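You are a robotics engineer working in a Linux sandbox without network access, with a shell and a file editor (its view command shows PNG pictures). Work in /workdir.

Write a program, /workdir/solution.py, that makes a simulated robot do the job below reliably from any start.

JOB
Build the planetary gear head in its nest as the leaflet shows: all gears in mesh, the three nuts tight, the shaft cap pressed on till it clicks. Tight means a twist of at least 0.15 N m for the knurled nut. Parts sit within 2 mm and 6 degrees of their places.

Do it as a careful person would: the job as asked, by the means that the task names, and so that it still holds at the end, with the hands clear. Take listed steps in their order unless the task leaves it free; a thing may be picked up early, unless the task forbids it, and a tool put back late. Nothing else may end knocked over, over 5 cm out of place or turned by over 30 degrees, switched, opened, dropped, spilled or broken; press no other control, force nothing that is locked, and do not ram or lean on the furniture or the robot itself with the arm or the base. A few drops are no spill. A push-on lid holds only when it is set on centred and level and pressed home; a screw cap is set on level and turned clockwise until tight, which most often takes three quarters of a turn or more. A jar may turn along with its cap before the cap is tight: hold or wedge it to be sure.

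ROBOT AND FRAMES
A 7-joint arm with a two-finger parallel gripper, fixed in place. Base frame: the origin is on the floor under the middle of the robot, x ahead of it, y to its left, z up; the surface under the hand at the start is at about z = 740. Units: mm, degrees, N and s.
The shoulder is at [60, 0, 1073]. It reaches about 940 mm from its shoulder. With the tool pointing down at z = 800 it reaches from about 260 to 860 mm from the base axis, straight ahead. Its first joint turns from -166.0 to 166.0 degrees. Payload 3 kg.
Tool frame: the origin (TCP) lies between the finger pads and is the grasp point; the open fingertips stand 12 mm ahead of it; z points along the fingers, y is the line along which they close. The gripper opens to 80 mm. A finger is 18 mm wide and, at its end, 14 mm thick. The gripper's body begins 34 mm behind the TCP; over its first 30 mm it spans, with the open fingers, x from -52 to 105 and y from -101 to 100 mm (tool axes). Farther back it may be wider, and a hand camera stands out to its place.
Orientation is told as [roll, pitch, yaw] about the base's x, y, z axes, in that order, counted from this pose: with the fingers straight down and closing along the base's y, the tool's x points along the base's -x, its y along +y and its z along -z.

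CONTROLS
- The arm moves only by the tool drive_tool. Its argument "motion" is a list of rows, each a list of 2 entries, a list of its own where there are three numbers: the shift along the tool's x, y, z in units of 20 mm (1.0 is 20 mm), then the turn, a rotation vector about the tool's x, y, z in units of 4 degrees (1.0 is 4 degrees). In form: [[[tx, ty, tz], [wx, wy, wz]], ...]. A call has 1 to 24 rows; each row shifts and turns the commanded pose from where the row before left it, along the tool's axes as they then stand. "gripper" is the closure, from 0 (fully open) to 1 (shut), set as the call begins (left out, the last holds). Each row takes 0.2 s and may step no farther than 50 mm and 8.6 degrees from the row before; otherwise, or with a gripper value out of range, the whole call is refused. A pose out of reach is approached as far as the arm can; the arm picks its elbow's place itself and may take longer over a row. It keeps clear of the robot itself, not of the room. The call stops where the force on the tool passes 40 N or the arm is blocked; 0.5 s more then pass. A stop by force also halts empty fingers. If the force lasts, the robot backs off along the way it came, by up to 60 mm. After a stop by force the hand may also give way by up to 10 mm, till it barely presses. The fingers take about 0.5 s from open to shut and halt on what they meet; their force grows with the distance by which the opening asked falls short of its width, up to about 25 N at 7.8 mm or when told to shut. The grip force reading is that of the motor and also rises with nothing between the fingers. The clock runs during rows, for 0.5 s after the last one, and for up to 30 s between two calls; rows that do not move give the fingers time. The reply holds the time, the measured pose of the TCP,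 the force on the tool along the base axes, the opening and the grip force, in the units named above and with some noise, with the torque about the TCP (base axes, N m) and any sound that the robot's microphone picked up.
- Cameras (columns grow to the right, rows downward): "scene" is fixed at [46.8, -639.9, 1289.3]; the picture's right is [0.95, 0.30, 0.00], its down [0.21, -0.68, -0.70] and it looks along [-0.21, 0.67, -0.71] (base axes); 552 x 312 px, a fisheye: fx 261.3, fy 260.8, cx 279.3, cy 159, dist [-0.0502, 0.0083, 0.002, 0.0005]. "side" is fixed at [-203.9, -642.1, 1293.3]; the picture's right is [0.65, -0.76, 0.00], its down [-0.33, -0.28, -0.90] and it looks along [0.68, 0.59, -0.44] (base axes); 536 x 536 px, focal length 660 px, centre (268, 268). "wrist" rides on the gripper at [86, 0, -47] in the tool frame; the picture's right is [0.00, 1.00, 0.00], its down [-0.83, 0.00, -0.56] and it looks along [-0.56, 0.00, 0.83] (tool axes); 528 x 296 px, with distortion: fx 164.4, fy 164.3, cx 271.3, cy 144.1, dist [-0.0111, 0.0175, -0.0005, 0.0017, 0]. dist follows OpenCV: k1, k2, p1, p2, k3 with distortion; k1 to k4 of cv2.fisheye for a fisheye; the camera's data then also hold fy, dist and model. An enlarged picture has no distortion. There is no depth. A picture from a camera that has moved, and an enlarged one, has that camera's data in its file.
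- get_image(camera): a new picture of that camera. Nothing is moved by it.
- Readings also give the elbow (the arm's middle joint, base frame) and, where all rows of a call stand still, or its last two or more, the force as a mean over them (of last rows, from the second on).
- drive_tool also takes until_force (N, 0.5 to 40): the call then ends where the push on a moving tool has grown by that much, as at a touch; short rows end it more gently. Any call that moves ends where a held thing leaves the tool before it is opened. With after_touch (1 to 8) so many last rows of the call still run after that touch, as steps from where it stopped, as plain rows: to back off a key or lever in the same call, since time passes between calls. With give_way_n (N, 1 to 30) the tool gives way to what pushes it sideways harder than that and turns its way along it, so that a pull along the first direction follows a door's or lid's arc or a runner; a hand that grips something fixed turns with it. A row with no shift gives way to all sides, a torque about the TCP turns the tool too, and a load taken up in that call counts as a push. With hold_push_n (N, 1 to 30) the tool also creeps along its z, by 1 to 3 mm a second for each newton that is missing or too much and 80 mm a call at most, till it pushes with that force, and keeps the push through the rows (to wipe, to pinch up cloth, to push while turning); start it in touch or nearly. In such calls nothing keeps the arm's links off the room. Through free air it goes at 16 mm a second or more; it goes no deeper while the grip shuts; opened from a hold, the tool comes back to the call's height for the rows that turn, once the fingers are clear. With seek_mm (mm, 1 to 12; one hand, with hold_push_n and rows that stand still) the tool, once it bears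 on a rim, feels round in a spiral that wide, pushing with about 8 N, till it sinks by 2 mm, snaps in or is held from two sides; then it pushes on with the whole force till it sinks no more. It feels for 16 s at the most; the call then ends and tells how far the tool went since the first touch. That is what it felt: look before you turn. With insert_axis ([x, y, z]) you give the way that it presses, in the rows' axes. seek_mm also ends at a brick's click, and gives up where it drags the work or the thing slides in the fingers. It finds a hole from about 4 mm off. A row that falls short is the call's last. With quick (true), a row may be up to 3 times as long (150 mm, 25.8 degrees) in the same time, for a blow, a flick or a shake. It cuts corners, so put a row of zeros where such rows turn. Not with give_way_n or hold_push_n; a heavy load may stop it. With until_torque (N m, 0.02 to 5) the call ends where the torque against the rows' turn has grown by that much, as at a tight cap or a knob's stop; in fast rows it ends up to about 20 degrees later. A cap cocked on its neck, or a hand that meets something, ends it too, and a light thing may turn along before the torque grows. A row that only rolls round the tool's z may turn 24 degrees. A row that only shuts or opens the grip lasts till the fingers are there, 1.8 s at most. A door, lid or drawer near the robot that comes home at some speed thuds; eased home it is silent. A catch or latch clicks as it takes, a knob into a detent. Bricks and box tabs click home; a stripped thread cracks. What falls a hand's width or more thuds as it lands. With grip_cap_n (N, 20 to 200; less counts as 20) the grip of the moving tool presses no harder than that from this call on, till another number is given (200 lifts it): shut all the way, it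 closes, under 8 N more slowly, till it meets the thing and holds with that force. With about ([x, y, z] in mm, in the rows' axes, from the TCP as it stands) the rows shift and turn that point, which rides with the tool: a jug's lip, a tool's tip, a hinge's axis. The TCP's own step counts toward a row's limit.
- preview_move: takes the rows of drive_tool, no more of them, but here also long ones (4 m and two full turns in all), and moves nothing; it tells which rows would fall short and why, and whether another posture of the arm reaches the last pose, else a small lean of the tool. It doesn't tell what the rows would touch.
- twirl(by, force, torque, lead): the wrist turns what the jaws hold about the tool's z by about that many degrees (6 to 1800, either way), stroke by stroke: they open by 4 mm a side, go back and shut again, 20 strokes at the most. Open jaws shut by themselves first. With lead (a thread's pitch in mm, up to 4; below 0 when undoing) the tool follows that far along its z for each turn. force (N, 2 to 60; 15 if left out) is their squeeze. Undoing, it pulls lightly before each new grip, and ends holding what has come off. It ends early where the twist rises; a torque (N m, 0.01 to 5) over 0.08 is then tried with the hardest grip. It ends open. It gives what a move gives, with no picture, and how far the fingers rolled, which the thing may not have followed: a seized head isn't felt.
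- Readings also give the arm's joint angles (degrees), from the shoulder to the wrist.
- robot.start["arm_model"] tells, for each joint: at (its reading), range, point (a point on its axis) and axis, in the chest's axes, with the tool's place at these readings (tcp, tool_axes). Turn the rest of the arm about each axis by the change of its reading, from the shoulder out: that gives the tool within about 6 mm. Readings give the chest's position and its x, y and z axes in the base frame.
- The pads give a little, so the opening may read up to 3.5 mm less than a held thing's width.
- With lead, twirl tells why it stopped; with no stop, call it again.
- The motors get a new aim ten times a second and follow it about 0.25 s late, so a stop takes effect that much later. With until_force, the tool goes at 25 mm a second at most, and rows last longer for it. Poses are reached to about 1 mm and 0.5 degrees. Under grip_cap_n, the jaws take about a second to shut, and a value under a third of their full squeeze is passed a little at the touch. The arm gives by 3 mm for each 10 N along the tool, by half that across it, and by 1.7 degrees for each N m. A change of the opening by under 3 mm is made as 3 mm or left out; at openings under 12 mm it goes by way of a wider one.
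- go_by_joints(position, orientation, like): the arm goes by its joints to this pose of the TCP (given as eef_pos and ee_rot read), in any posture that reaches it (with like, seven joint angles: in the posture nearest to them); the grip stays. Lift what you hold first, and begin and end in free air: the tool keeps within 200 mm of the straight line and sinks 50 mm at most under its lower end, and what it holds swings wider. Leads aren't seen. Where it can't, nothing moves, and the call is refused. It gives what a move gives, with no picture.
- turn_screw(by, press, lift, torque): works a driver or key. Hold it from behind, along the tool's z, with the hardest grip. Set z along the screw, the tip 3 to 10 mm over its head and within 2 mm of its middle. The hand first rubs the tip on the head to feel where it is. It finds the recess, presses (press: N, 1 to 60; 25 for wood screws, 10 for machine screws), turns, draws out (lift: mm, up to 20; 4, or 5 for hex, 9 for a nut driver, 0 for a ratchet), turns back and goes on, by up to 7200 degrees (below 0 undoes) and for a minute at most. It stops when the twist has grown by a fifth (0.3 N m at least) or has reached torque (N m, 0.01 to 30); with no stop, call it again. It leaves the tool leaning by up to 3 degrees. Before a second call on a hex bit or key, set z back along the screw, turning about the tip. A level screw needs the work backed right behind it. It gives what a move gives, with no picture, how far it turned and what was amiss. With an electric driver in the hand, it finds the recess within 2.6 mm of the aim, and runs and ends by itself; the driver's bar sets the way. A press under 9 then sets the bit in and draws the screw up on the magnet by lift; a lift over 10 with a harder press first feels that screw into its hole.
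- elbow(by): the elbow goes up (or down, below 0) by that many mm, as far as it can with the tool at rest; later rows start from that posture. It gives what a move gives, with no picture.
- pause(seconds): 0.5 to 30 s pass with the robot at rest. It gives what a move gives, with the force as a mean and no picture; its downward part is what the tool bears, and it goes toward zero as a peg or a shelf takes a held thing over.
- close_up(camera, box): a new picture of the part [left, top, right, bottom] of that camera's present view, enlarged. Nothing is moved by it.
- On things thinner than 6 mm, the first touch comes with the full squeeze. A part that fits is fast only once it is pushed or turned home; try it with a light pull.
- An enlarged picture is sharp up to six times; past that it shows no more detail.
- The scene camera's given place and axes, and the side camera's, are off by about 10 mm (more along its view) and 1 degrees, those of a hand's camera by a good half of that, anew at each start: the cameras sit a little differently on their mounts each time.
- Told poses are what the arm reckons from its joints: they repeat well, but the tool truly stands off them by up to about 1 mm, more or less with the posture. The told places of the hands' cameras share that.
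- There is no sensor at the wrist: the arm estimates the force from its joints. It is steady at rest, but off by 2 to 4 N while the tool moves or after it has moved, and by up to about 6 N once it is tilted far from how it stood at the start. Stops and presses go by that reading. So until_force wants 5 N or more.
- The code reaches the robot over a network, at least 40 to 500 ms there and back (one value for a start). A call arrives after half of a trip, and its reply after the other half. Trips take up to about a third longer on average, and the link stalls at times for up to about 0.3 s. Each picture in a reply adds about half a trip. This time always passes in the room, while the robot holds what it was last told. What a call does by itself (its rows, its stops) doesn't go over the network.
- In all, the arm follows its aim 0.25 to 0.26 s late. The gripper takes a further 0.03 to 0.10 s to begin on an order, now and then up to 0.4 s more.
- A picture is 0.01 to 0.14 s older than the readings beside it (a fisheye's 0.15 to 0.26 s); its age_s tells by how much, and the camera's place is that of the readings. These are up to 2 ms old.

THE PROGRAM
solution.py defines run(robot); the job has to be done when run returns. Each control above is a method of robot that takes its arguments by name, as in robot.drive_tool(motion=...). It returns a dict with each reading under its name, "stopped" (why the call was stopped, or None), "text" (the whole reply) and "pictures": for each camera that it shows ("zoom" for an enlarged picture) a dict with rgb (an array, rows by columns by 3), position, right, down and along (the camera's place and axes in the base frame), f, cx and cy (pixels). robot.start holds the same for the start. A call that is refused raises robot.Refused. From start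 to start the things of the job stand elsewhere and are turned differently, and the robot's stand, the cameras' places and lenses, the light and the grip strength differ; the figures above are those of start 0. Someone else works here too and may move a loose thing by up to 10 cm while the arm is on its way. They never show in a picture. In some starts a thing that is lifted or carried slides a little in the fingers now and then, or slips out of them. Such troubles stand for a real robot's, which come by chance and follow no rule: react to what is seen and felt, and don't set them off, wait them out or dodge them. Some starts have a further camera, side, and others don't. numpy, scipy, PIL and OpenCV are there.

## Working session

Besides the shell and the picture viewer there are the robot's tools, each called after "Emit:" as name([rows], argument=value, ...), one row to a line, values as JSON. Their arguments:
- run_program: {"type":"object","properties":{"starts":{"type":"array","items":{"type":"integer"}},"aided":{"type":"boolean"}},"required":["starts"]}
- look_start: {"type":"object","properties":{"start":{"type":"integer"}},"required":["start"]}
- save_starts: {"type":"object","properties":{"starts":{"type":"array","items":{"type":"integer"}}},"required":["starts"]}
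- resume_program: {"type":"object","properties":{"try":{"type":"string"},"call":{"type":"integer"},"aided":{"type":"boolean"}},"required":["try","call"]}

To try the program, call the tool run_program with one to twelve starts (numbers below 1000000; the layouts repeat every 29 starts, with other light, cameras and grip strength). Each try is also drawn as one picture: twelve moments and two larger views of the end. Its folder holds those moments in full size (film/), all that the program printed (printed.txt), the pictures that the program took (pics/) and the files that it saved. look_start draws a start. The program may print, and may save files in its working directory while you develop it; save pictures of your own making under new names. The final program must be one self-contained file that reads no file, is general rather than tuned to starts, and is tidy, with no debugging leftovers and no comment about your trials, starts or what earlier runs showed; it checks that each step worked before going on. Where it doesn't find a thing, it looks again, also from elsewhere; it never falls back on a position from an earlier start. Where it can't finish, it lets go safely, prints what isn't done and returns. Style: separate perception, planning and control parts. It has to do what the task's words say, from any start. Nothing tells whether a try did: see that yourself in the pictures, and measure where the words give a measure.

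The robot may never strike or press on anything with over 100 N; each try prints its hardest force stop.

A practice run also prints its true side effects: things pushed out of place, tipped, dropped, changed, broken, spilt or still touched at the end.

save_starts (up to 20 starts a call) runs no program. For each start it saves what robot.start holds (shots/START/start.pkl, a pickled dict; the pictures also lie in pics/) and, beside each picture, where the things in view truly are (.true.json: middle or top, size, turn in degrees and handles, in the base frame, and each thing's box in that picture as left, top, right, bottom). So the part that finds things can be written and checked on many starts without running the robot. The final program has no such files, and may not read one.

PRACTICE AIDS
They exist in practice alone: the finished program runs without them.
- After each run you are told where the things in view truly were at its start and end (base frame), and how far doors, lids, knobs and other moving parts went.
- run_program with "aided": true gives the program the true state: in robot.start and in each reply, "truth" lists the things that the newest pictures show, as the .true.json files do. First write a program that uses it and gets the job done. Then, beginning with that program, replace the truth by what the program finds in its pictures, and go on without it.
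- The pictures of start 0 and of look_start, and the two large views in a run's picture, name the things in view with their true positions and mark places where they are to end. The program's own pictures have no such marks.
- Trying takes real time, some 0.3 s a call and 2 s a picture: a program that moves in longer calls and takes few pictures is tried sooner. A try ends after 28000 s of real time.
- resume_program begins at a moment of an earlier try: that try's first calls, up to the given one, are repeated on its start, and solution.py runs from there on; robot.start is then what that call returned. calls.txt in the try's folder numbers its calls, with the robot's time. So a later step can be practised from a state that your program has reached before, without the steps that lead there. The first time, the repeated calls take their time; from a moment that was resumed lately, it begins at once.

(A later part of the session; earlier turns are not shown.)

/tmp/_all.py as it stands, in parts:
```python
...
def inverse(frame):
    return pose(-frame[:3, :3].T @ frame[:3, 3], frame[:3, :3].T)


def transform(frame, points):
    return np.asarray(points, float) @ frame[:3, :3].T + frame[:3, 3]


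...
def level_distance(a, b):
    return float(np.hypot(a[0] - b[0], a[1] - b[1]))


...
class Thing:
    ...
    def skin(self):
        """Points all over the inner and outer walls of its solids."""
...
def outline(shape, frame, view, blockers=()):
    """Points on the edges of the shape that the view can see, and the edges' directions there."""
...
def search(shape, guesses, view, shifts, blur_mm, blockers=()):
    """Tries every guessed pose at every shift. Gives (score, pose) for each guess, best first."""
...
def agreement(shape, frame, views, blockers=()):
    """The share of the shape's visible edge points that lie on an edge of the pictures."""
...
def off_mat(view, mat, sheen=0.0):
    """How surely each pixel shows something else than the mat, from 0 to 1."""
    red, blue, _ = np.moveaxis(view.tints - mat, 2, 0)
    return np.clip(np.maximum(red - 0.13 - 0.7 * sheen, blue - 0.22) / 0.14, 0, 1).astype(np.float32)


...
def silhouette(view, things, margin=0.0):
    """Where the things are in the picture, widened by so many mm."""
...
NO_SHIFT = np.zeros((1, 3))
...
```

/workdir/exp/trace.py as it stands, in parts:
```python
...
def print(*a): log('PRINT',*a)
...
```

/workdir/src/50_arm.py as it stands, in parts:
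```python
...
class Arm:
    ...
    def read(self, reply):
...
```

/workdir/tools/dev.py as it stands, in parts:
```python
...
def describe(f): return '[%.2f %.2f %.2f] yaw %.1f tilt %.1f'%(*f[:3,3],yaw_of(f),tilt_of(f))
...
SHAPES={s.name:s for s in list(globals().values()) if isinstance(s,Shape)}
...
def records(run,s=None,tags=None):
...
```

```bash
cd /workdir; cat src/25_find.py src/27_identify.py; cat exp/drop.py
```

```text
# ======================================================================================
# Perception: finding the nest, the leaflet and the parts on the green mat
# ======================================================================================

def plan_grid(frame, xs, ys):
    """A grid of points in a frame's level plane; rows run along its x."""
    x, y = np.meshgrid(xs, ys, indexing="ij")
    return transform(frame, np.dstack([x, y, np.zeros_like(x)]))


def from_above(view, mask, grid):
    """A mask of the picture, laid onto the grid."""
    return (view.sample(mask.astype(np.float32), view.project(grid)) > 0.5) & view.shows(grid)


def is_blue(tints):
    return (tints[..., 1] - tints[..., 0] > 0.6) & (tints[..., 1] > 0.1)


def spot_nest(view, table):
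    """The place where a disc of the nest's size is bluest, if it is mostly blue."""
    steps = np.arange(-700.0, 700.0, 4.0)
    grid = plan_grid(upright([*view.eye[:2], table + NEST_TOP]), steps, steps)
    disc = cv2.getStructuringElement(cv2.MORPH_ELLIPSE, (29, 29)).astype(np.float32)
    share = cv2.filter2D(from_above(view, is_blue(view.tints), grid).astype(np.float32), -1, disc / disc.sum())
    if share.max() < 0.62:
        return None
    return grid[np.unravel_index(share.argmax(), share.shape)] - NEST_TOP * UP


def fit_nest(view, spot):
    """The pose of the nest near that spot, or None. The camera may be well off along its line of sight."""
    guesses = [upright(spot + nearer * unit(view.eye - spot), yaw)
               for yaw, nearer in product(range(0, 360, 5), range(-26, 27, 13))]
    fits = [refine(NEST, nest, [view], [5, 5, 8, 1, 1, 3], reaches=(3, 2, 1.5, 1, 0.7))
            for _, nest in search(NEST, guesses, view, shift_grid(28, 2.0), 1.5)[:6]]
    nest = max(fits, key=lambda fit: agreement(NEST, fit, [view]), default=None)
    if nest is None or agreement(NEST, nest, [view]) < 0.45:
        return None
    along = view.camera[:3, 2]
    return upright(nest[:3, 3] + along * (spot[2] - nest[2, 3]) / along[2], yaw_of(nest))


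def mat_colour(view, nest):
    """The mat's colour, taken from a ring round the nest."""
    distance = np.linalg.norm(view.ground(view.pixels(), nest[2, 3]) - nest[:3, 3], axis=-1)
    return np.median(view.tints[(distance > 100) & (distance < 190)], axis=0)


def off_mat(view, mat, sheen=0.0):
    """How surely each pixel shows something else than the mat, from 0 to 1."""
    red, blue, _ = np.moveaxis(view.tints - mat, 2, 0)
    return np.clip(np.maximum(red - 0.13 - 0.7 * sheen, blue - 0.22) / 0.14, 0, 1).astype(np.float32)


def find_leaflet(view, mat, nest):
    """The leaflet's stand, from the near edge of the large pale patch behind the nest."""
    step = 2.0
    xs, ys = np.arange(110, 480, step), np.arange(-420, 420, step)
    patch = from_above(view, off_mat(view, mat) > 0.5, plan_grid(nest, xs, ys))
    patch = cv2.morphologyEx(ndimage.binary_fill_holes(patch).astype(np.uint8), cv2.MORPH_OPEN, np.ones((9, 9)))
    seen = patch.any(0)
    starts = patch[1:] > patch[:-1]
    edge = np.array([(xs[row + 1], ys[column]) for row, column in np.argwhere(starts & seen)]).reshape(-1, 2)
    best = np.zeros(len(edge), bool)
    for angle in np.arange(-30, 30.1, 0.5):
        along = edge @ direction(angle)[:2]
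        counts, bins = np.histogram(along, np.arange(0, 700, 2.0))
        near = np.abs(along - bins[ndimage.uniform_filter1d(counts, 3).argmax()] - 1) < 3.5
        best = near if near.sum() > best.sum() else best
    if best.sum() * step < 200:
        return None
    slope, offset = np.polyfit(edge[best, 1], edge[best, 0], 1)
    foot = nest @ upright([offset, 0, 0], -np.degrees(np.arctan(slope)))
    ys = np.arange(-450, 450, step)
    face = plan_grid(foot @ pose(axes=rotation([0, LEAFLET_LEAN - 90, 0])), np.arange(14.0, 32.0, 2.0), ys)
    strip = from_above(view, off_mat(view, mat) > 0.5, face).mean(0) > 0.5
    runs, _ = ndimage.label(strip)
    ends = ys[runs == np.bincount(runs[strip]).argmax()][[0, -1]]
    half_width = (ends[1] - ends[0]) / 2
    return (foot @ upright([0, ends.mean(), 0]), half_width) if 150 < half_width < 330 else None


def paint(mask, thing, project):
    """Draws the outline of a thing, filled, into a mask."""
    def fill(points, value):
        cv2.fillConvexPoly(mask, cv2.convexHull(np.round(points * 8).astype(np.int32)), value, shift=3)

    for (*_, bore, radius), ends in zip(thing.shape.solids, thing.circles()):
        pixels = np.clip(project(ends), -2000, 3000)
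        fill(pixels.reshape(-1, 2), 1)
        if bore > 20:
            middles = pixels.mean(1, keepdims=True)
            holes = (middles + (pixels - middles) * bore / radius).astype(np.float32)
            area, hole = cv2.intersectConvexConvex(*holes)
            if area > 0:
                fill(hole.reshape(-1, 2), 0)
    return mask


def silhouette(view, things, margin=0.0):
    """Where the things are in the picture, widened by so many mm."""
    covered = np.zeros(view.rgb.shape[:2], bool)
    for thing in things:
        if (thing.middle - view.eye) @ view.camera[:3, 2] > thing.shape.radius:
            mask = paint(np.zeros(covered.shape, np.uint8), thing, view.project)
            if mask.any():
                width = margin * view.scale_at(thing.middle) + (1.5 if margin else 0)
                covered |= cv2.distanceTransform(1 - mask, cv2.DIST_L2, 3) <= width
    return covered


def nest_pixels(view, mat, nest):
    """The pixels that show the nest itself: its blue disc and its dark plate."""
    corners = (PLATE_HALF + 3) * np.sqrt(2) * direction(np.arange(45, 360, 90))
    plate = np.zeros(view.rgb.shape[:2], np.uint8)
    pixels = view.project(transform(nest, np.concatenate([corners, corners + PLATE_TOP * UP])))
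    cv2.fillConvexPoly(plate, cv2.convexHull(np.round(np.clip(pixels, -2000, 3000)).astype(np.int32)), 1)
    within = silhouette(view, [Thing(NEST, nest)], 3.0) | plate.astype(bool)
    blue = ndimage.binary_dilation(is_blue(view.tints), iterations=2)
    on_mat = off_mat(view, mat) < 0.2
    dark = view.tints[..., 2] < (np.median(view.tints[on_mat][:, 2]) if on_mat.any() else mat[2]) - 0.05
    return within & (blue | dark & (view.tints[..., 1] - mat[1] > -0.2))


def sheen_of(view, mat, table):
    """How much paler than elsewhere the mat is about each pixel, where it mirrors a lamp."""
    shrink = min(1.0, 0.1 / view.scale_at(view.ground(view.pixels().mean((0, 1)), table)))
    paler = cv2.resize(view.tints[..., 0] - mat[0], None, fx=shrink, fy=shrink, interpolation=cv2.INTER_AREA)
    paler = np.clip(ndimage.grey_opening(paler, size=11), 0, 0.18).astype(np.float32)
    return cv2.resize(paler, view.rgb.shape[1::-1], interpolation=cv2.INTER_LINEAR)


def unexplained(view, mat, bench, things):
    """For each pixel, from 0 to 1, how surely it shows something that is neither mat nor nest; and
    which pixels tell nothing, since the fingers, the leaflet, the wall or these things are there."""
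    ground = view.ground(view.pixels(), bench.table)
    hidden = view.behind_fingers(ground, 2.5) | silhouette(view, [t for t in things if t.shape is not NEST], 3.0)
    for block in bench.blocks:
        hidden |= block.hides(ground, view.eye, 6.0)
    return off_mat(view, mat, sheen_of(view, mat, bench.table)) * ~nest_pixels(view, mat, bench.nest), hidden


def vanished(view, mat, bench):
    """The loose things whose places are in plain view and show only the mat."""
    strange, hidden = unexplained(view, mat, bench, bench.fixed)
    gone = []
    for thing in bench.loose:
        if view.shows(thing.hull()).all() and unit(view.eye - thing.middle)[2] > 0.65:
            within = silhouette(view, [thing])
            if within.any() and np.mean(hidden[within]) < 0.1 and np.mean(strange[within]) < 0.12:
                gone.append(thing)
    return gone


def new_patches(view, mat, bench, widest_angle):
    """The patches of a part's size that nothing known explains, as points on the table; the largest first."""
    strange, hidden = unexplained(view, mat, bench, bench.fixed + bench.loose)
    labels, _ = ndimage.label(ndimage.binary_closing((strange > 0.5) & ~hidden, np.ones((3, 3))), np.ones((3, 3)))
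    patches = []
    for index, box in enumerate(ndimage.find_objects(labels)):
        pixels = np.argwhere(labels[box] == index + 1)[:, ::-1] + [box[1].start, box[0].start]
        points = view.ground(pixels.astype(float), bench.table)
        middle = points.mean(0)
        cell = np.cross(*(view.ground(pixels.mean(0) + np.eye(2), bench.table)
                          - view.ground(pixels.mean(0), bench.table)))
        area = len(pixels) * abs(cell[2])
        angle = np.degrees(np.arccos(unit(view.eye - middle)[2]))
        whole = view.contains(pixels).all() and np.ptp(points, axis=0).max() < 330
        if whole and area > 90 and angle < widest_angle and bench.spans(middle):
            patches.append((area, points))
    return [points for _, points in sorted(patches, key=lambda patch: -patch[0])]


LEAST_LIKENESS, LEAST_AGREEMENT, PLAIN_AGREEMENT = 0.24, 0.25, 0.55


def resting_pose(shape, tilt, yaw, point):
    """The shape at rest on a level surface, with its middle over the point."""
    axes = rotation([0, 0, yaw]) @ tilted(tilt)
    return pose(point - axes[:, 2] * shape.height / 2 * [1, 1, 0] - shape.lowest(axes) * UP, axes)


def resting_poses(shape, tilt, point):
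    """The ways in which the shape rests at that tilt that look different."""
    if 0 < tilt < 180:
        yaws = range(0, 180 if shape.reversible else 360, 15 if shape.radius + shape.height < 40 else 5)
    else:
        yaws = range(0, shape.period, 8) if shape.keyed else [0]
    return [resting_pose(shape, tilt, yaw, point) for yaw in yaws]


def best_cover(shape, frames, view, evidence):
    """Shifts each pose to where its outline covers the most of the evidence.
    Gives (pixels covered, pose) for each, best first."""
    shrink = min(1.0, 12 / (shape.radius + shape.height / 2) / view.scale_at(frames[0][:3, 3]))
    small = cv2.resize(evidence, None, fx=shrink, fy=shrink, interpolation=cv2.INTER_AREA)
    results = []
    for frame in frames:
        thing = Thing(shape, frame)
        corner = view.project(thing.middle) * shrink - 24
        stamp = paint(np.zeros((49, 49), np.uint8), thing, lambda points: view.project(points) * shrink - corner)
        sums = cv2.filter2D(small, -1, stamp.astype(np.float32), borderType=cv2.BORDER_CONSTANT)
        pixel = (np.array(np.unravel_index(sums.argmax(), sums.shape)[::-1]) + 0.5) / shrink - 0.5
        results.append((sums.max() / shrink ** 2, shifted(frame, view.ground(pixel, thing.middle[2]) - thing.middle)))
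    return sorted(results, key=lambda result: -result[0])


def spins_of(shape, frame):
    """The pose, turned about the shape's own axis to all angles that look different."""
    return [frame @ upright([0, 0, 0], spin) for spin in (range(0, shape.period, 5) if shape.keyed else [0])]


def lies_tilted(frame):
    return 10 < tilt_of(frame) < 170


def fit_resting(shape, guesses, view, reach, blockers=()):
    """The resting pose near one of the guesses that lies best on the view's edges."""
    found = search(shape, guesses, view, shift_grid(reach, min(0.8, reach / 6)), min(0.5, reach / 8), blockers)
    if not found:
        return None
    frame, spin = found[0][1], 3 * shape.keyed
    if not lies_tilted(frame):
        return refine(shape, frame, [view], [2, 2, 0, 0, 0, spin], blockers=blockers)
    frame = refine(shape, frame, [view], [2, 2, 0, 0, 0, 8], blockers=blockers, reaches=(2, 1.5, 1, 0.7))
    return refine(shape, frame, [view], [1, 1, 1, 2, 2, spin], frame[:3, :3], blockers)


def colour_of(thing, view, mat, strange, hidden, bare):
    """The name of a thing's colour. Shiny parts mirror the mat in their flanks; matt ones do not."""
    within = silhouette(view, [thing]) & ~hidden
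    around_it = silhouette(view, [thing], 14.0) & ~silhouette(view, [thing], 4.0) & bare
    if (within & (strange > 0.5)).sum() < 20:
        return None
    tints = view.tints - (np.median(view.tints[around_it], 0) if around_it.any() else mat)
    reds, blues, greens = tints[within & (strange > 0.5)].T
    if np.mean(blues - reds > 0.1) > 0.15:
        return "blue" if np.mean(blues - reds > 0.1) > 0.75 else "partly blue"
    if np.median(blues) < -0.1:
        return "golden"
    if np.median(greens) < -0.3:
        return "black"
    low, high = np.percentile(tints[within][:, 0], [15, 75])
    slant = np.degrees(np.arccos(unit(view.eye - thing.middle)[2]))
    return "matt" if low > np.interp(slant, [0, 12, 45], [0.57, 0.71, 0.76]) * high else "shiny"


def hue_mask(shape, view, mat):
    """The pixels whose hue the shape can have."""
    red, blue, _ = np.moveaxis(view.tints - mat, 2, 0)
    golden, bluish = blue < -0.12, blue - red > 0.1
    return {"golden": golden, "blue": bluish, "partly blue": ~golden}.get(shape.colours[0], ~golden & ~bluish)


def likeness(thing, view, own, hidden):
    """How well a thing's edges and outline match the picture, from 0 to 1; `own` holds the pixels that may be its."""
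    within = silhouette(view, [thing]) & ~hidden
    labels, _ = ndimage.label(own & silhouette(view, [thing], 12.0))
    blob = own & np.isin(labels, np.unique(labels[within & own]))
    shared = (within & blob).sum()
    overlap = shared / max(shared + (blob & ~within).sum() + 0.35 * (within & ~blob).sum(), 1)
    return agreement(thing.shape, thing.frame, [view]) * overlap * min(1.0, 1.3 * view.shows(thing.hull()).mean())


def on_supports(shape, frames, view, nest):
    """Poses that were taken to rest on the table, slid along the line of sight to each level that is there to
    rest on: the table, the nest's plate or its disc. Gives a list of poses for each."""
    middle = Thing(shape, frames[0]).middle
    levels = [frames]
    for height in (PLATE_TOP, NEST_TOP):
        shift = (view.eye - middle) * height / (view.eye - middle)[2]
        x, y, _ = transform(inverse(nest), middle + shift)
        if np.hypot(x, y) < NEST_RADIUS if height == NEST_TOP else max(abs(x), abs(y)) < PLATE_HALF + 3:
            levels.append([shifted(frame, shift) for frame in frames])
    return levels


def identify(view, mat, bench, patch, expected=None):
    """The part that is in view about the patch, a set of points on the table, and not yet known; or None.
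    A thing that is expected there is tried in its own pose too."""
    strange, hidden = unexplained(view, mat, bench, bench.fixed + bench.loose)
    bare = (strange < 0.2) & ~hidden & ~nest_pixels(view, mat, bench.nest)
    near = np.zeros(hidden.shape, np.uint8)
    cv2.fillConvexPoly(near, cv2.convexHull(np.round(view.project(patch)).astype(np.int32)), 1)
    near = cv2.distanceTransform(1 - near, cv2.DIST_L2, 3) < 25 * view.scale_at(patch.mean(0))
    options = []
    for shape in dict.fromkeys(bench.wanted + [HOLDER]):
        own = (strange > 0.5) & hue_mask(shape, view, mat) & ~hidden
        evidence = np.where(own, near, -0.35 * ~hidden).astype(np.float32)
        for tilt in shape.rests:
            covers = best_cover(shape, resting_poses(shape, tilt, patch.mean(0)), view, evidence)
            frames = [frame for _, frame in covers[:max(3, len(covers) // 12) if 0 < tilt < 180 else 1]]
            prior = 1 if tilt == 0 else 0.72 if shape.radius < 20 else 0.85
            levels = on_supports(shape, frames, view, bench.nest)
            if expected and expected.shape is shape and shape.falls_to(tilt_of(expected.frame)) == tilt:
                levels.append([expected.frame])
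            options.append((covers[0][0], shape, levels, own, prior))
    enough = max(30, 0.35 * max(option[0] for option in options))
    best, best_score = None, LEAST_LIKENESS
    for _, shape, levels, own, prior in [option for option in options if option[0] > enough]:
        for guesses in levels:
            frame = fit_resting(shape, [spun for guess in guesses for spun in spins_of(shape, guess)], view, 7.0)
            score = 0 if frame is None else prior * likeness(Thing(shape, frame), view, own, hidden)
            if score > best_score and colour_of(Thing(shape, frame), view, mat, strange, hidden, bare) in shape.colours:
                best, best_score = Thing(shape, frame), score
    return best


def tooth_phase(view, frame):
    """By how much a planet gear's nearest tooth is turned from the x axis of that frame."""
    angles = np.arange(0, 360, 0.5)
    points = transform(frame, 10 * direction(angles) + 11.8 * UP)
    light = view.sample(view.tone, view.project(points)[None])[0][:, [0, 2]].sum(1)
    light -= ndimage.uniform_filter1d(light, len(angles) // PLANET_TEETH, mode="wrap")
    wave = (light * np.exp(1j * np.radians(angles * PLANET_TEETH)))[view.shows(points)].sum()
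    return float(np.degrees(np.angle(wave)) / PLANET_TEETH)


def measure(thing, views, blockers):
    """The thing's pose from close views, and how well it agrees with the worst of those that show it."""
    shape, frame = thing.shape, thing.frame
    views = [view for view in views if len(outline(shape, frame, view, blockers)[0]) > 30]
    if not views:
        return frame, 0.0
    frame = search(shape, [frame], views[-1], shift_grid(3, 0.4), 0.3, blockers)[0][1]
    if lies_tilted(frame):
        freedom, axes = [2, 2, 2, 3, 3, 3 * shape.keyed], frame[:3, :3]
    else:
        freedom, axes = [2, 2, 1.5, 0, 0, 2 * shape.keyed], np.eye(3)
    frame = refine(shape, frame, views, freedom, axes, blockers, reaches=(2, 1.2, 0.7, 0.4, 0.3))
    return frame, min(agreement(shape, frame, [view], blockers) for view in views)


def measure_either_way_up(thing, views, blockers):
    """As `measure`, but also tries the thing upside down, as it looks much the same from straight above."""
    frame, score = measure(thing, views, blockers)
    if 180 in thing.shape.rests and not lies_tilted(frame) and score < PLAIN_AGREEMENT:
        other, other_score = measure(Thing(thing.shape, frame).reversed(), views, blockers)
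        if other_score > score + 0.08:
            return other, other_score
    return frame, score


def fit_gripped(thing, pinch, view, blockers):
    """The pose of a thing that the fingers have just shut on, at that height of it, and drawn to their middle."""
    pinched = transform(inverse(view.tool) @ thing.frame, pinch * UP)
    frame = shifted(thing.frame, -pinched[1] * view.tool[:3, 1])
    freedom = [1.5, 1.5, 0, 0, 0, 3 * (thing.shape.keyed or lies_tilted(frame))]
    return refine(thing.shape, frame, [view], freedom, blockers=blockers, reaches=(1.8, 1.2, 0.7, 0.4, 0.3))


def fit_held(shape, frame, view):
    """The pose of a part in the hand, which may have slid down or swung round the pads since it had this one."""
    axes, pads = view.tool[:3, :3], pose(view.tool[:3, 3] + 7 * view.tool[:3, 2], view.tool[:3, :3])
    still = refine(shape, frame, [view], [0.25, 0.5, 0.25, 0.3, 0.5, 1.0 * shape.keyed], axes)
    swings = [pads @ pose(axes=rotation([0, angle, 0])) @ inverse(pads) @ frame for angle in range(-12, 13, 2)]
    slid = search(shape, swings, view, np.arange(-10, 2.1, 0.3)[:, None] * UP, 0.3)[0][1]
    slid = refine(shape, slid, [view], [0.4, 0.5, 1.5, 0.5, 3, 1.5 * shape.keyed], axes)
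    scores = [agreement(shape, option, [view]) for option in (still, slid)]
    return (slid, scores[1]) if scores[1] > scores[0] + 0.06 else (still, scores[0])


def fit_pins(pins, planets, view, blockers):
    """The pose of a carrier's pins, which may have turned; the first so many carry planet gears."""
    shape = PINS
    for x, y, _ in PIN_CIRCLE * direction(120 * np.arange(planets)):
        shape = replace(shape, rims=shape.rims + [(x, y, *rim[2:]) for rim in STEEL_PLANET.rims],
                        solids=shape.solids + [(x, y, *solid[2:]) for solid in STEEL_PLANET.solids])
    guesses = [pins @ upright([0, 0, 0], turn) for turn in np.arange(-24, 24.1, 1.5)]
    frame = search(shape, guesses, view, shift_grid(0.6, 0.6), 0.4, blockers)[0][1]
    frame = refine(shape, pose(pins[:3, 3], frame[:3, :3]), [view], [0.2, 0.2, 0.3, 0, 0, 2], blockers=blockers)
    return upright([*frame[:2, 3], pins[2, 3]], yaw_of(frame))


def fit_seated(shape, seat, view, highest, blockers):
    """The pose of a part that is on its seat or stuck up to so far above it."""
    turns = range(-20, 21, 2) if shape in (OUTPUT_CARRIER, STAGE_CARRIER) else [0]
    guesses = [seat @ upright([0, 0, 0], turn) for turn in turns]
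    fits = []
    for heights in (np.arange(-1.5, 1.6, 0.3), np.arange(2, highest, 0.3)):
        for _, frame in search(shape, guesses, view, heights[:, None] * UP, 0.3, blockers)[:1]:
            frame = refine(shape, frame, [view], [0.4, 0.4, 1.5, 1, 1, 2 * shape.keyed], blockers=blockers)
            fits.append((agreement(shape, frame, [view], blockers), frame))
    score, frame = max(fits, key=lambda fit: fit[0], default=(0.0, seat))
    return frame, score
_FIRST={1:0,6:1,9:2,10:3,12:4,16:5,17:7,18:8,19:9,20:12,22:13,25:14}
_dropped=set(); _insert=Builder.insert
def _truth(name):
    T=_ctx['scout'].arm.robot.last.get('truth') or []
    T=T['things'] if isinstance(T,dict) and 'things' in T else T
    return T
def _dinsert(s,step):
    i=STEPS.index(step); me=which_start(s.arm.robot)
    if time.time()-_t0>3700: raise Lost('time')
    if i<_FIRST.get(me,0) or i in _dropped: return _insert(s,step)
    _dropped.add(i); rng=np.random.default_rng(me*100+i)
    arm,load=s.arm,s.arm.load
    seat=best_seat(load,s.seats(step),s.bench.obstacles())[1]
    top=max(t.top for t in s.bench.fixed if t.shape is not HOLDER)
    off=rng.uniform(8,48)*direction(rng.uniform(0,360))
    f=upright([*(s.bench.base[:3,3]+off)[:2],top+14],yaw_of(seat)+rng.uniform(-15,15))
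    log('DROP',step.shape.name,off[:2])
    arm.travel(load.tool_for(f)); arm.open_to(min(80,load.hold.width+14)); arm.drive([arm.goal]*4)
    raise Dropped('test drop')
Builder.insert=_dinsert
def _p_askew(r,sh,vs,p,top,others):
    log('  ASKEW',sh.name,r and _rel(r.frame),r and r.middle,'real %.0f'%(time.time()-_t0))
    T=_truth(sh.name); _keep('askew',vs,sh.name,p,top,r and r.frame,T)
    for v in vs: shot('askew',v,[(sh,r.frame)] if r else [],others)
_wrap(_G,'find_askew',post=_p_askew)
_fits=[]
_wrap(_G,'fit_askew',post=lambda r,*a:_fits.append(r[0]))
_wrap(_G,'find_askew',post=lambda r,*a:(log('  scores',np.round(_fits,2)),_fits.clear()))
_wrap(Handler,'pinch',pre=True); _wrap(Scout,'find_stray',pre=True)
NutRunner.tighten=lambda s:None
```

```bash
cd /workdir; cat > tools/ask1.py <<'E'
exec(open('/workdir/tools/dev.py').read())
def penetration(thing,others):
    pts=thing.skin(); worst=0
    for o in others:
        q=transform(inverse(o.frame),pts)
        for x,y,b,t,bore,r in o.shape.solids:
            out=np.hypot(q[:,0]-x,q[:,1]-y)
            d=np.min([q[:,2]-b,t-q[:,2],r-out,out-bore if bore else r-out],axis=0)
            worst=max(worst,d.max())
    return worst
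n=0
for s in (1,6,9,10,12,16,17,18,19,20,22,25):
    for r in records(42,s,['askew']):
        name,point,top,frame,T=r.extra; sh=SHAPES[name]; b=r.bench
        if n==0: print(T[:2])
        n+=1
        atnest=level_distance(point,b.nest[:3,3])<1
        if frame is None: print(s,r.shot,name,'nest' if atnest else 'else','None',len(r.views)); continue
        th=Thing(sh,frame); others=b.fixed+b.loose
        mats=[]; vis=[]
        for v in r.views:
            w=silhouette(v,[th]); mats.append(np.mean(off_mat(v,r.mat)[w]<0.3) if w.any() else -1); vis.append(len(outline(sh,frame,v,others)[0]))
        sc=[ (search(sh,[frame],v,NO_SHIFT,0.2,others) or [(0,)])[0][0] for v in r.views]
        print(s,r.shot,name,'nest' if atnest else 'else',describe(inverse(b.base)@frame),'floor %.0f pen %.1f'%(th.floor-b.table,penetration(th,others)),'mat',np.round(mats,2),'vis',vis,'sc',np.round(sc,2),'agr',np.round([agreement(sh,frame,[v],others) for v in r.views],2))
E
python3 tools/ask1.py
```

```text
[{'name': 'output flange', 'centre': [255.0, 319.0, 788.0], 'size': [90.0, 92.0, 72.0], 'yaw': -71.0, 'tilt': 29, 'foot_top_z': [725.0, 850.0]}, {'name': 'gear head bearing', 'centre': [232.0, 520.0, 745.0], 'size': [32.0, 32.0, 10.0], 'yaw': -178.0, 'tilt': 0, 'foot_top_z': [740.0, 750.0]}]
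1 27 output flange nest [-87.27 2.48 -8.42] yaw 117.7 tilt 151.2 floor -51 pen 14.0 mat [0.   0.04 0.04 0.  ] vis [160, 206, 206, 172] sc [0.63 0.56 0.62 0.46] agr [0.75 0.61 0.72 0.66]
1 31 output flange nest [-65.76 -2.76 -48.44] yaw 96.4 tilt 91.8 floor -59 pen 13.1 mat [0.01 0.01 0.02 0.01] vis [79, 89, 74, 26] sc [0.41 0.57 0.25 0.56] agr [0.42 0.47 0.28 0.54]
1 35 output flange nest [0.29 0.07 4.32] yaw 8.6 tilt 175.8 floor -37 pen 13.8 mat [0. 0. 0. 0.] vis [109, 107, 100, 96] sc [0.41 0.34 0.39 0.38] agr [0.47 0.32 0.31 0.44]
1 39 output flange nest [0.12 -0.07 3.39] yaw 12.3 tilt 179.4 floor -36 pen 13.8 mat [0. 0. 0. 0.] vis [96, 96, 96, 96] sc [0.36 0.33 0.39 0.38] agr [0.4  0.3  0.45 0.44]
1 43 output flange nest [0.10 0.17 3.69] yaw 2.9 tilt 179.3 floor -35 pen 13.8 mat [0. 0. 0. 0.] vis [96, 96, 96, 96] sc [0.37 0.35 0.37 0.35] agr [0.42 0.36 0.41 0.39]
9 48 tall ring gear nest [-15.28 -12.35 51.26] yaw 136.9 tilt 40.4 floor 61 pen 1.3 mat [0.04 0.04 0.01 0.18] vis [567, 489, 541, 470] sc [0.54 0.7  0.57 0.55] agr [0.67 0.73 0.65 0.58]
9 74 steel planet gear nest [-15.21 -6.99 27.50] yaw 129.8 tilt 0.7 floor 61 pen 2.2 mat [0. 0. 0. 0.] vis [90, 83, 84, 81] sc [0.83 0.69 0.69 0.75] agr [0.74 0.86 0.76 0.74]
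9 78 steel planet gear nest [-14.84 -6.83 27.70] yaw -129.7 tilt 2.6 floor 61 pen 2.1 mat [0. 0. 0. 0.] vis [95, 83, 83, 80] sc [0.82 0.68 0.73 0.77] agr [0.75 0.78 0.8  0.63]
9 82 steel planet gear nest [-15.50 -6.78 27.44] yaw -129.9 tilt 0.4 floor 61 pen 2.1 mat [0. 0. 0. 0.] vis [88, 85, 83, 77] sc [0.83 0.64 0.73 0.78] agr [0.72 0.79 0.73 0.68]
9 86 steel planet gear nest [-14.65 -6.52 27.48] yaw -159.8 tilt 4.4 floor 61 pen 2.1 mat [0. 0. 0. 0.] vis [102, 84, 84, 81] sc [0.8  0.65 0.64 0.71] agr [0.72 0.74 0.56 0.63]
9 90 steel planet gear nest [-15.61 -6.89 27.54] yaw -98.8 tilt 0.8 floor 61 pen 2.1 mat [0. 0. 0. 0.] vis [88, 85, 83, 74] sc [0.82 0.63 0.71 0.8 ] agr [0.71 0.63 0.77 0.79]
10 42 tall ring gear nest [25.42 8.94 52.10] yaw -116.3 tilt 41.9 floor 61 pen 1.6 mat [0.03 0.03 0.09 0.03] vis [566, 511, 502, 539] sc [0.68 0.67 0.62 0.62] agr [0.64 0.69 0.75 0.69]
10 69 steel planet gear nest [10.07 -0.83 27.21] yaw -45.0 tilt 0.0 floor 61 pen 2.1 mat [0. 0. 0. 0.] vis [85, 83, 83, 84] sc [0.76 0.63 0.68 0.72] agr [0.82 0.79 0.77 0.75]
10 73 steel planet gear nest [10.25 -0.81 27.14] yaw 13.2 tilt 0.5 floor 61 pen 2.4 mat [0. 0. 0. 0.] vis [85, 83, 83, 83] sc [0.76 0.57 0.67 0.69] agr [0.74 0.83 0.79 0.68]
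10 77 steel planet gear nest [10.34 -0.96 26.86] yaw 170.0 tilt 1.3 floor 61 pen 2.2 mat [0. 0. 0. 0.] vis [86, 83, 83, 79] sc [0.77 0.6  0.69 0.79] agr [0.73 0.8  0.79 0.64]
10 81 steel planet gear nest [10.51 -1.05 27.18] yaw 129.9 tilt 2.2 floor 61 pen 2.2 mat [0. 0. 0. 0.] vis [86, 84, 84, 83] sc [0.77 0.61 0.65 0.66] agr [0.72 0.85 0.7  0.64]
10 85 steel planet gear nest [9.96 -0.93 26.84] yaw 129.7 tilt 0.8 floor 61 pen 1.9 mat [0. 0. 0. 0.] vis [84, 81, 83, 78] sc [0.77 0.64 0.69 0.8 ] agr [0.75 0.76 0.78 0.87]
12 45 steel planet gear nest [20.44 29.78 38.70] yaw 0.0 tilt 2.7 floor 72 pen 0.4 mat [0.   0.01 0.02 0.01] vis [84, 83, 79, 83] sc [0.76 0.66 0.75 0.65] agr [0.74 0.59 0.75 0.56]
12 233 steel planet gear nest [-55.05 -19.30 -25.28] yaw -177.4 tilt 83.9 floor -3 pen 3.0 mat [0.   0.02 0.   0.  ] vis [82, 24, 91, 4] sc [0.71 0.6  0.66 0.  ] agr [0.42 0.32 0.52 0.12]
12 237 steel planet gear nest [-56.95 13.42 -38.99] yaw -179.8 tilt 85.8 floor -16 pen 2.9 mat [0.   0.01 0.   0.  ] vis [57, 24, 29, 0] sc [0.9  0.64 0.72 0.  ] agr [1.   0.64 0.49 0.  ]
12 241 steel planet gear nest [-56.98 13.52 -37.45] yaw -179.9 tilt 85.5 floor -15 pen 3.0 mat [0.   0.01 0.   0.  ] vis [62, 29, 29, 0] sc [0.9  0.63 0.75 0.  ] agr [0.95 0.66 0.9  0.  ]
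16 56 steel planet gear nest [-56.08 -0.13 -30.91] yaw -180.0 tilt 86.0 floor -8 pen 3.0 mat [0.   0.   0.01 0.  ] vis [57, 24, 26, 0] sc [0.94 0.71 0.71 0.  ] agr [1.   0.7  0.58 0.  ]
16 60 steel planet gear nest [-67.93 1.42 -30.08] yaw 179.9 tilt 93.8 floor -8 pen 3.0 mat [0. 0. 0. 0.] vis [58, 26, 25, 0] sc [0.94 0.72 0.71 0.  ] agr [1.   0.8  0.72 0.  ]
16 64 steel planet gear nest [-56.26 -3.06 -32.32] yaw 180.0 tilt 86.2 floor -10 pen 3.0 mat [0. 0. 0. 0.] vis [60, 25, 27, 0] sc [0.94 0.71 0.7  0.  ] agr [0.98 0.76 0.65 0.  ]
16 68 steel planet gear nest [-56.70 -8.13 -35.29] yaw -180.0 tilt 85.9 floor -13 pen 3.0 mat [0.   0.   0.   0.02] vis [62, 25, 29, 19] sc [0.92 0.7  0.7  0.22] agr [0.97 0.76 0.72 0.34]
16 72 steel planet gear nest [-56.46 -20.52 -33.68] yaw 179.9 tilt 86.0 floor -11 pen 3.0 mat [0.   0.   0.   0.01] vis [68, 25, 35, 1] sc [0.85 0.73 0.54 0.  ] agr [0.84 0.76 0.57 0.  ]
18 101 short ring gear nest [29.90 11.84 27.77] yaw 105.8 tilt 50.8 floor 30 pen 0.5 mat [0.03 0.   0.04 0.01] vis [559, 508, 520, 552] sc [0.61 0.54 0.46 0.75] agr [0.65 0.66 0.62 0.66]
18 134 short ring gear nest [29.55 12.75 27.64] yaw 107.5 tilt 49.6 floor 30 pen 5.5 mat [0.03 0.   0.03 0.01] vis [560, 511, 520, 548] sc [0.62 0.56 0.44 0.76] agr [0.69 0.66 0.64 0.69]
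18 172 nylon planet gear nest [-66.29 7.28 -22.36] yaw 175.8 tilt 91.7 floor -0 pen 3.0 mat [0. 0. 0. 0.] vis [62, 38, 22, 0] sc [0.91 0.67 0.61 0.  ] agr [0.92 0.5  0.64 0.  ]
18 176 nylon planet gear nest [-68.43 -8.93 -38.11] yaw -178.7 tilt 91.7 floor -16 pen 3.0 mat [0. 0. 0. 0.] vis [57, 29, 21, 0] sc [0.96 0.73 0.6  0.  ] agr [1.   0.86 0.6  0.  ]
18 180 nylon planet gear nest [-56.37 -10.04 -38.77] yaw -172.9 tilt 84.6 floor -16 pen 3.0 mat [0.01 0.   0.   0.  ] vis [61, 38, 57, 0] sc [0.75 0.75 0.81 0.  ] agr [0.43 0.63 0.58 0.  ]
18 184 nylon planet gear nest [-54.36 6.34 -25.82] yaw 169.2 tilt 87.9 floor -3 pen 2.8 mat [0.   0.   0.   0.01] vis [57, 36, 20, 6] sc [0.89 0.66 0.61 0.  ] agr [1.   0.49 0.56 0.11]
18 188 nylon planet gear nest [-54.48 4.75 -26.35] yaw 174.8 tilt 88.2 floor -4 pen 3.0 mat [0. 0. 0. 0.] vis [55, 34, 19, 0] sc [0.89 0.71 0.67 0.  ] agr [0.96 0.61 0.48 0.  ]
19 65 nylon planet gear nest [0.15 4.19 45.10] yaw 71.9 tilt 3.7 floor 78 pen 0.3 mat [0. 0. 0. 0.] vis [87, 85, 80, 80] sc [0.8  0.61 0.73 0.78] agr [0.38 0.46 0.39 0.34]
19 69 nylon planet gear nest [0.01 4.72 44.96] yaw 13.1 tilt 1.7 floor 79 pen 0.2 mat [0. 0. 0. 0.] vis [87, 84, 83, 82] sc [0.79 0.64 0.66 0.73] agr [0.43 0.45 0.45 0.38]
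19 73 nylon planet gear nest [-0.72 5.04 44.71] yaw 71.0 tilt 2.7 floor 78 pen 0.3 mat [0. 0. 0. 0.] vis [84, 83, 83, 78] sc [0.78 0.69 0.69 0.81] agr [0.43 0.42 0.41 0.54]
19 77 nylon planet gear nest [0.07 4.56 44.94] yaw 13.3 tilt 1.7 floor 79 pen 0.2 mat [0. 0. 0. 0.] vis [87, 85, 83, 82] sc [0.78 0.61 0.68 0.76] agr [0.39 0.38 0.45 0.39]
19 81 nylon planet gear nest [-0.47 4.78 44.70] yaw 77.6 tilt 1.1 floor 79 pen 0.3 mat [0. 0. 0. 0.] vis [86, 84, 84, 74] sc [0.76 0.67 0.69 0.83] agr [0.38 0.38 0.46 0.54]
20 93 input pinion nest [15.21 8.03 57.13] yaw 0.0 tilt 0.1 floor 91 pen 0.0 mat [0. 0. 0. 0.] vis [95, 96, 71, 96] sc [0.72 0.68 0.76 0.67] agr [0.84 0.77 0.81 0.68]
20 145 knurled nut nest [-51.24 -0.93 -39.84] yaw -179.9 tilt 86.7 floor -15 pen 2.9 mat [0. 0. 0. 0.] vis [25, 35, 3, 0] sc [0.92 0.91 0.   0.  ] agr [1.   1.   0.08 0.  ]
20 149 knurled nut nest [-51.14 6.07 -40.46] yaw -179.1 tilt 87.9 floor -16 pen 2.9 mat [0. 0. 0. 0.] vis [16, 24, 7, 0] sc [0.81 0.8  0.   0.  ] agr [0.56 0.84 0.24 0.  ]
20 153 knurled nut nest [-51.20 0.90 -38.18] yaw 180.0 tilt 86.3 floor -14 pen 2.9 mat [0. 0. 0. 0.] vis [32, 49, 8, 0] sc [0.96 0.88 0.   0.  ] agr [0.97 0.98 0.32 0.  ]
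20 157 knurled nut nest [-50.98 0.08 -38.84] yaw 179.5 tilt 87.6 floor -15 pen 2.9 mat [0. 0. 0. 0.] vis [18, 26, 0, 0] sc [0.82 0.86 0.   0.  ] agr [0.44 0.85 0.   0.  ]
20 161 knurled nut nest [-50.84 -2.39 -29.28] yaw 180.0 tilt 85.9 floor -5 pen 5.2 mat [0.   0.   0.02 0.  ] vis [75, 78, 24, 0] sc [0.79 0.7  0.4  0.  ] agr [0.75 0.58 0.7  0.  ]
25 121 knurled nut nest [1.60 -17.07 76.31] yaw 45.2 tilt 2.9 floor 110 pen 0.0 mat [0.   0.   0.   0.01] vis [80, 77, 83, 82] sc [0.76 0.7  0.81 0.79] agr [0.62 0.69 0.71 0.61]
25 163 knurled nut nest [-34.90 -0.76 66.43] yaw -129.1 tilt 2.0 floor 100 pen 0.0 mat [0.   0.   0.   0.09] vis [72, 84, 82, 59] sc [0.82 0.76 0.78 0.66] agr [0.67 0.72 0.71 0.72]
25 202 bearing nest [-56.91 13.02 -46.88] yaw 68.8 tilt 90.0 floor -29 pen 2.9 mat [0. 0. 0. 0.] vis [71, 24, 29, 0] sc [0.77 0.88 0.62 0.  ] agr [0.54 0.72 0.77 0.  ]
25 206 bearing nest [-57.44 16.56 -49.37] yaw 17.8 tilt 90.0 floor -31 pen 0.6 mat [0. 0. 0. 0.] vis [89, 24, 30, 0] sc [0.86 0.87 0.67 0.  ] agr [0.63 0.64 0.65 0.  ]
25 210 bearing nest [-56.42 6.39 -45.56] yaw -172.6 tilt 89.0 floor -28 pen 2.8 mat [0. 0. 0. 0.] vis [55, 25, 27, 0] sc [0.72 0.56 0.72 0.  ] agr [0.52 0.6  0.7  0.  ]
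25 214 bearing nest [-57.82 -1.76 -27.89] yaw 173.8 tilt 85.9 floor -10 pen 3.0 mat [0.01 0.   0.01 0.  ] vis [194, 162, 150, 13] sc [0.57 0.71 0.62 0.09] agr [0.31 0.58 0.58 0.27]
25 218 bearing nest [-57.47 -0.01 -26.88] yaw -173.8 tilt 86.2 floor -9 pen 3.0 mat [0.01 0.01 0.   0.  ] vis [194, 108, 187, 0] sc [0.56 0.53 0.71 0.  ] agr [0.33 0.44 0.44 0.  ]
```

```bash
cd /workdir; for d in runs/0[2-4]*_start*; do f=$d/out.txt; [ -f $f ] || f=$d/printed.txt; c=$(grep -c -E "slipped out|turned in the fingers" $f); s=$(grep -c "==== STEP" $f); [ "$c" != 0 ] && echo "$d steps=$s $(grep -E '(PRINT|^Trying).*(slipped out|turned in)' $f | sed 's/.*as the //' | tr '\n' ';' | cut -c1-200)"; done; echo; for r in $(seq 25 42); do n=$(ls -d runs/0${r}_start* 2>/dev/null | wc -l); st=$(cat runs/0${r}_start*/out.txt 2>/dev/null | grep -c "==== STEP"); echo -n "$r:$n/$st "; done
```

```text
runs/028_start0 steps=4 PRINT the tall ring gear slipped out of the fingers; trying again;
runs/028_start7 steps=11 PRINT the output carrier slipped out of the fingers; trying again;
runs/029_start0 steps=2 PRINT the bearing slipped out of the fingers; trying again;
runs/029_start21 steps=8 PRINT the steel planet gear slipped out of the fingers; trying again;
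runs/030_start21 steps=16 PRINT the tall ring gear slipped out of the fingers; trying again;PRINT the knurled nut slipped out of the fingers; trying again;PRINT the knurled nut slipped out of the fingers; trying again;
runs/030_start7 steps=17 PRINT the nylon planet gear slipped out of the fingers and fell into its place;
runs/031_start0 steps=5 PRINT the knurled nut slipped out of the fingers; trying again;
runs/031_start21 steps=15 PRINT the short ring gear slipped out of the fingers; trying again;
runs/031_start3 steps=5 PRINT the knurled nut slipped out of the fingers; trying again;PRINT the knurled nut slipped out of the fingers; trying again;
runs/031_start9 steps=5 
runs/032_start21 steps=3 PRINT Stopped the bearing slipped out of the fingers;
runs/037_start0 steps=19 short ring gear slipped out of the fingers.;short ring gear slipped out of the fingers.;bearing slipped out of the fingers.;
runs/037_start21 steps=16 knurled nut slipped out of the fingers.;knurled nut slipped out of the fingers.;knurled nut slipped out of the fingers.;
runs/037_start3 steps=19 steel planet gear slipped out of the fingers.;steel planet gear slipped out of the fingers.;
runs/037_start62 steps=3 output carrier slipped out of the fingers.;
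runs/037_start7 steps=19 nylon planet gear slipped out of the fingers.;
runs/038_start104 steps=19 short ring gear slipped out of the fingers.;
runs/038_start110 steps=19 stage carrier slipped out of the fingers.;input pinion slipped out of the fingers.;knurled nut slipped out of the fingers.;knurled nut slipped out of the fingers.;knurled nut slipped out of the finger
runs/039_start118 steps=19 steel planet gear slipped out of the fingers.;nylon planet gear slipped out of the fingers.;input pinion slipped out of the fingers.;
runs/039_start120 steps=19 output carrier slipped out of the fingers.;output carrier slipped out of the fingers.;stage carrier slipped out of the fingers.;
runs/039_start128 steps=19 nylon planet gear slipped out of the fingers.;
runs/039_start142 steps=8 output carrier slipped out of the fingers.;stage carrier slipped out of the fingers.;stage carrier slipped out of the fingers.;
runs/041_start251 steps=19 bearing slipped out of the fingers.;stage carrier slipped out of the fingers.;
runs/042_start18 steps=11 tall ring gear slipped out of the fingers.;steel planet gear slipped out of the fingers.;steel planet gear slipped out of the fingers.;short ring gear slipped out of the fingers.;
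runs/042_start9 steps=5 output carrier slipped out of the fingers.;

25:12/0 26:1/0 27:1/3 28:3/26 29:6/28 30:4/68 31:8/60 32:1/3 33:1/2 34:1/2 35:1/0 36:4/76 37:8/105 38:12/161 39:12/215 40:4/22 41:8/152 42:12/102 
```

```bash
cd /workdir; cat > tools/slips.py <<'E'
import glob,re,numpy as np
for d in sorted(glob.glob('/workdir/runs/0[34][0-9]_start*')):
    if int(d.split('/')[-1][:3])<37: continue
    try: L=open(d+'/out.txt').read().split('\n')
    except: continue
    nest=None
    for i,l in enumerate(L):
        m=re.search(r'cal \[.*?\] \[(\S+) (\S+) (\S+)\]',l)
        if m: nest=np.array([float(x) for x in m.groups()])
        if l.startswith('PRINT') and 'slipped out' in l:
            j=i
            while not re.match(r'\s+[#.]\d+',L[j]): j-=1
            p=np.array([float(x) for x in re.search(r' t\d+ \[(\S+) (\S+) (\S+)\]',L[j]).groups()])
            k=j
            while not L[k].startswith('>'): k-=1
            nxt=[x for x in L[i+1:i+400] if x.startswith('> ') or x.startswith('PRINT') or x.startswith('====')][:4]
            print(d.split('/')[-1],l[27:45],'r=%.0f z=%.0f'%(np.hypot(*(p-nest)[:2]),p[2]-nest[2]-34),L[k][:10],L[j].split(' t')[0].strip()[:30],'|',[x[2:12] for x in nxt[1:]])
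E
python3 tools/slips.py
```

```text
037_start0 short ring gear sl r=203 z=-2 > pick sho #308 drive n4 | ['survey fn ', 'look_close', 'pick short']
037_start0 short ring gear sl r=195 z=67 > insert s #329 drive n16 | ['survey fn ', 'look_close', 'pick short']
037_start0 bearing slipped ou r=419 z=44 > insert b #688 drive n24 | ['survey fn ', 'look_close', 'pick beari']
037_start21 knurled nut slippe r=112 z=64 > set_down #538 drive n24 | ['survey fn ', 'look_close', 'pick knurl']
037_start21 knurled nut slippe r=45 z=106 > insert k .614 drive n15 | ['survey fn ', 'look_close', 'pick knurl']
037_start21 knurled nut slippe r=72 z=126 > insert k #674 drive n19 | ['survey fn ', 'look_close', 'INT Trying']
037_start3 steel planet gear  r=271 z=48 > insert s #256 drive n18 | ['survey fn ', 'look_close', 'pick steel']
037_start3 steel planet gear  r=441 z=-3 > pick ste #302 drive n4 | ['survey fn ', 'look_close', 'pick steel']
037_start62 output carrier sli r=315 z=72 > set_down #175 drive n17 | ['survey fn ', 'look_close', 'pick outpu']
037_start7 nylon planet gear  r=101 z=102 > insert n #386 drive n23 | ['survey fn ', 'look_close', 'pick nylon']
038_start104 short ring gear sl r=190 z=66 > insert s #401 drive n15 | ['survey fn ', 'look_close', 'hover shor']
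038_start110 stage carrier slip r=202 z=101 > insert s #307 drive n15 | ['survey fn ', 'look_close', 'hover stag']
038_start110 input pinion slipp r=488 z=78 > insert i #496 drive n24 | ['survey fn ', 'look_close', 'hover inpu']
038_start110 knurled nut slippe r=183 z=105 > set_down #616 drive n7 | ['survey fn ', 'look_close', 'hover knur']
038_start110 knurled nut slippe r=380 z=57 > pick knu #639 drive n24 | ['survey fn ', 'look_close', 'hover knur']
038_start110 knurled nut slippe r=196 z=26 > set_down #658 drive n12 | ['survey fn ', 'look_close', 'hover knur']
038_start110 knurled nut slippe r=289 z=26 > set_down #792 drive n12 | ['survey fn ', 'look_close', 'hover knur']
039_start118 steel planet gear  r=253 z=101 > insert s #310 drive n24 | ['survey fn ', 'look_close', 'hover stee']
039_start118 nylon planet gear  r=261 z=52 > insert n #433 drive n19 | ['survey fn ', 'look_close', 'hover nylo']
039_start118 input pinion slipp r=92 z=56 > set_down #502 drive n13 | ['survey fn ', 'look_close', 'hover inpu']
039_start120 output carrier sli r=107 z=72 > set_down #203 drive n17 | ['survey fn ', 'look_close', 'hover outp']
039_start120 output carrier sli r=1 z=47 > insert o #246 drive n24 until=7 | ['finish out', '== STEP ta', 'look_close']
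039_start120 stage carrier slip r=191 z=97 > insert s #396 drive n16 | ['survey fn ', 'look_close', 'hover stag']
039_start128 nylon planet gear  r=476 z=55 > insert n #474 drive n24 | ['survey fn ', 'look_close', 'hover nylo']
039_start142 output carrier sli r=142 z=36 > insert o #152 drive n19 | ['survey fn ', 'look_close', 'hover outp']
039_start142 stage carrier slip r=95 z=98 > insert s #327 drive n17 | ['survey fn ', 'look_close', 'hover stag']
039_start142 stage carrier slip r=195 z=104 > insert s #407 drive n17 | ['survey fn ', 'look_close', 'hover stag']
041_start251 bearing slipped ou r=70 z=102 > insert b #104 drive n17 | ['survey fn ', 'look_close', 'hover bear']
041_start251 stage carrier slip r=293 z=61 > insert s #303 drive n19 | ['survey fn ', 'look_close', 'hover stag']
042_start18 tall ring gear sli r=165 z=117 > insert t #214 drive n17 | ['survey fn ', 'look_close', 'hover tall']
042_start18 steel planet gear  r=279 z=103 > insert s #288 drive n22 | ['survey fn ', 'look_close', 'hover stee']
042_start18 steel planet gear  r=325 z=77 > insert s #306 drive n20 | ['survey fn ', 'look_close', 'hover stee']
042_start18 short ring gear sl r=46 z=121 > set_down #502 drive n14 | ['survey fn ', 'find_stray', 'take_off s']
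042_start9 output carrier sli r=253 z=90 > set_down #159 drive n16 | ['survey fn ', 'look_close', 'hover outp']
```

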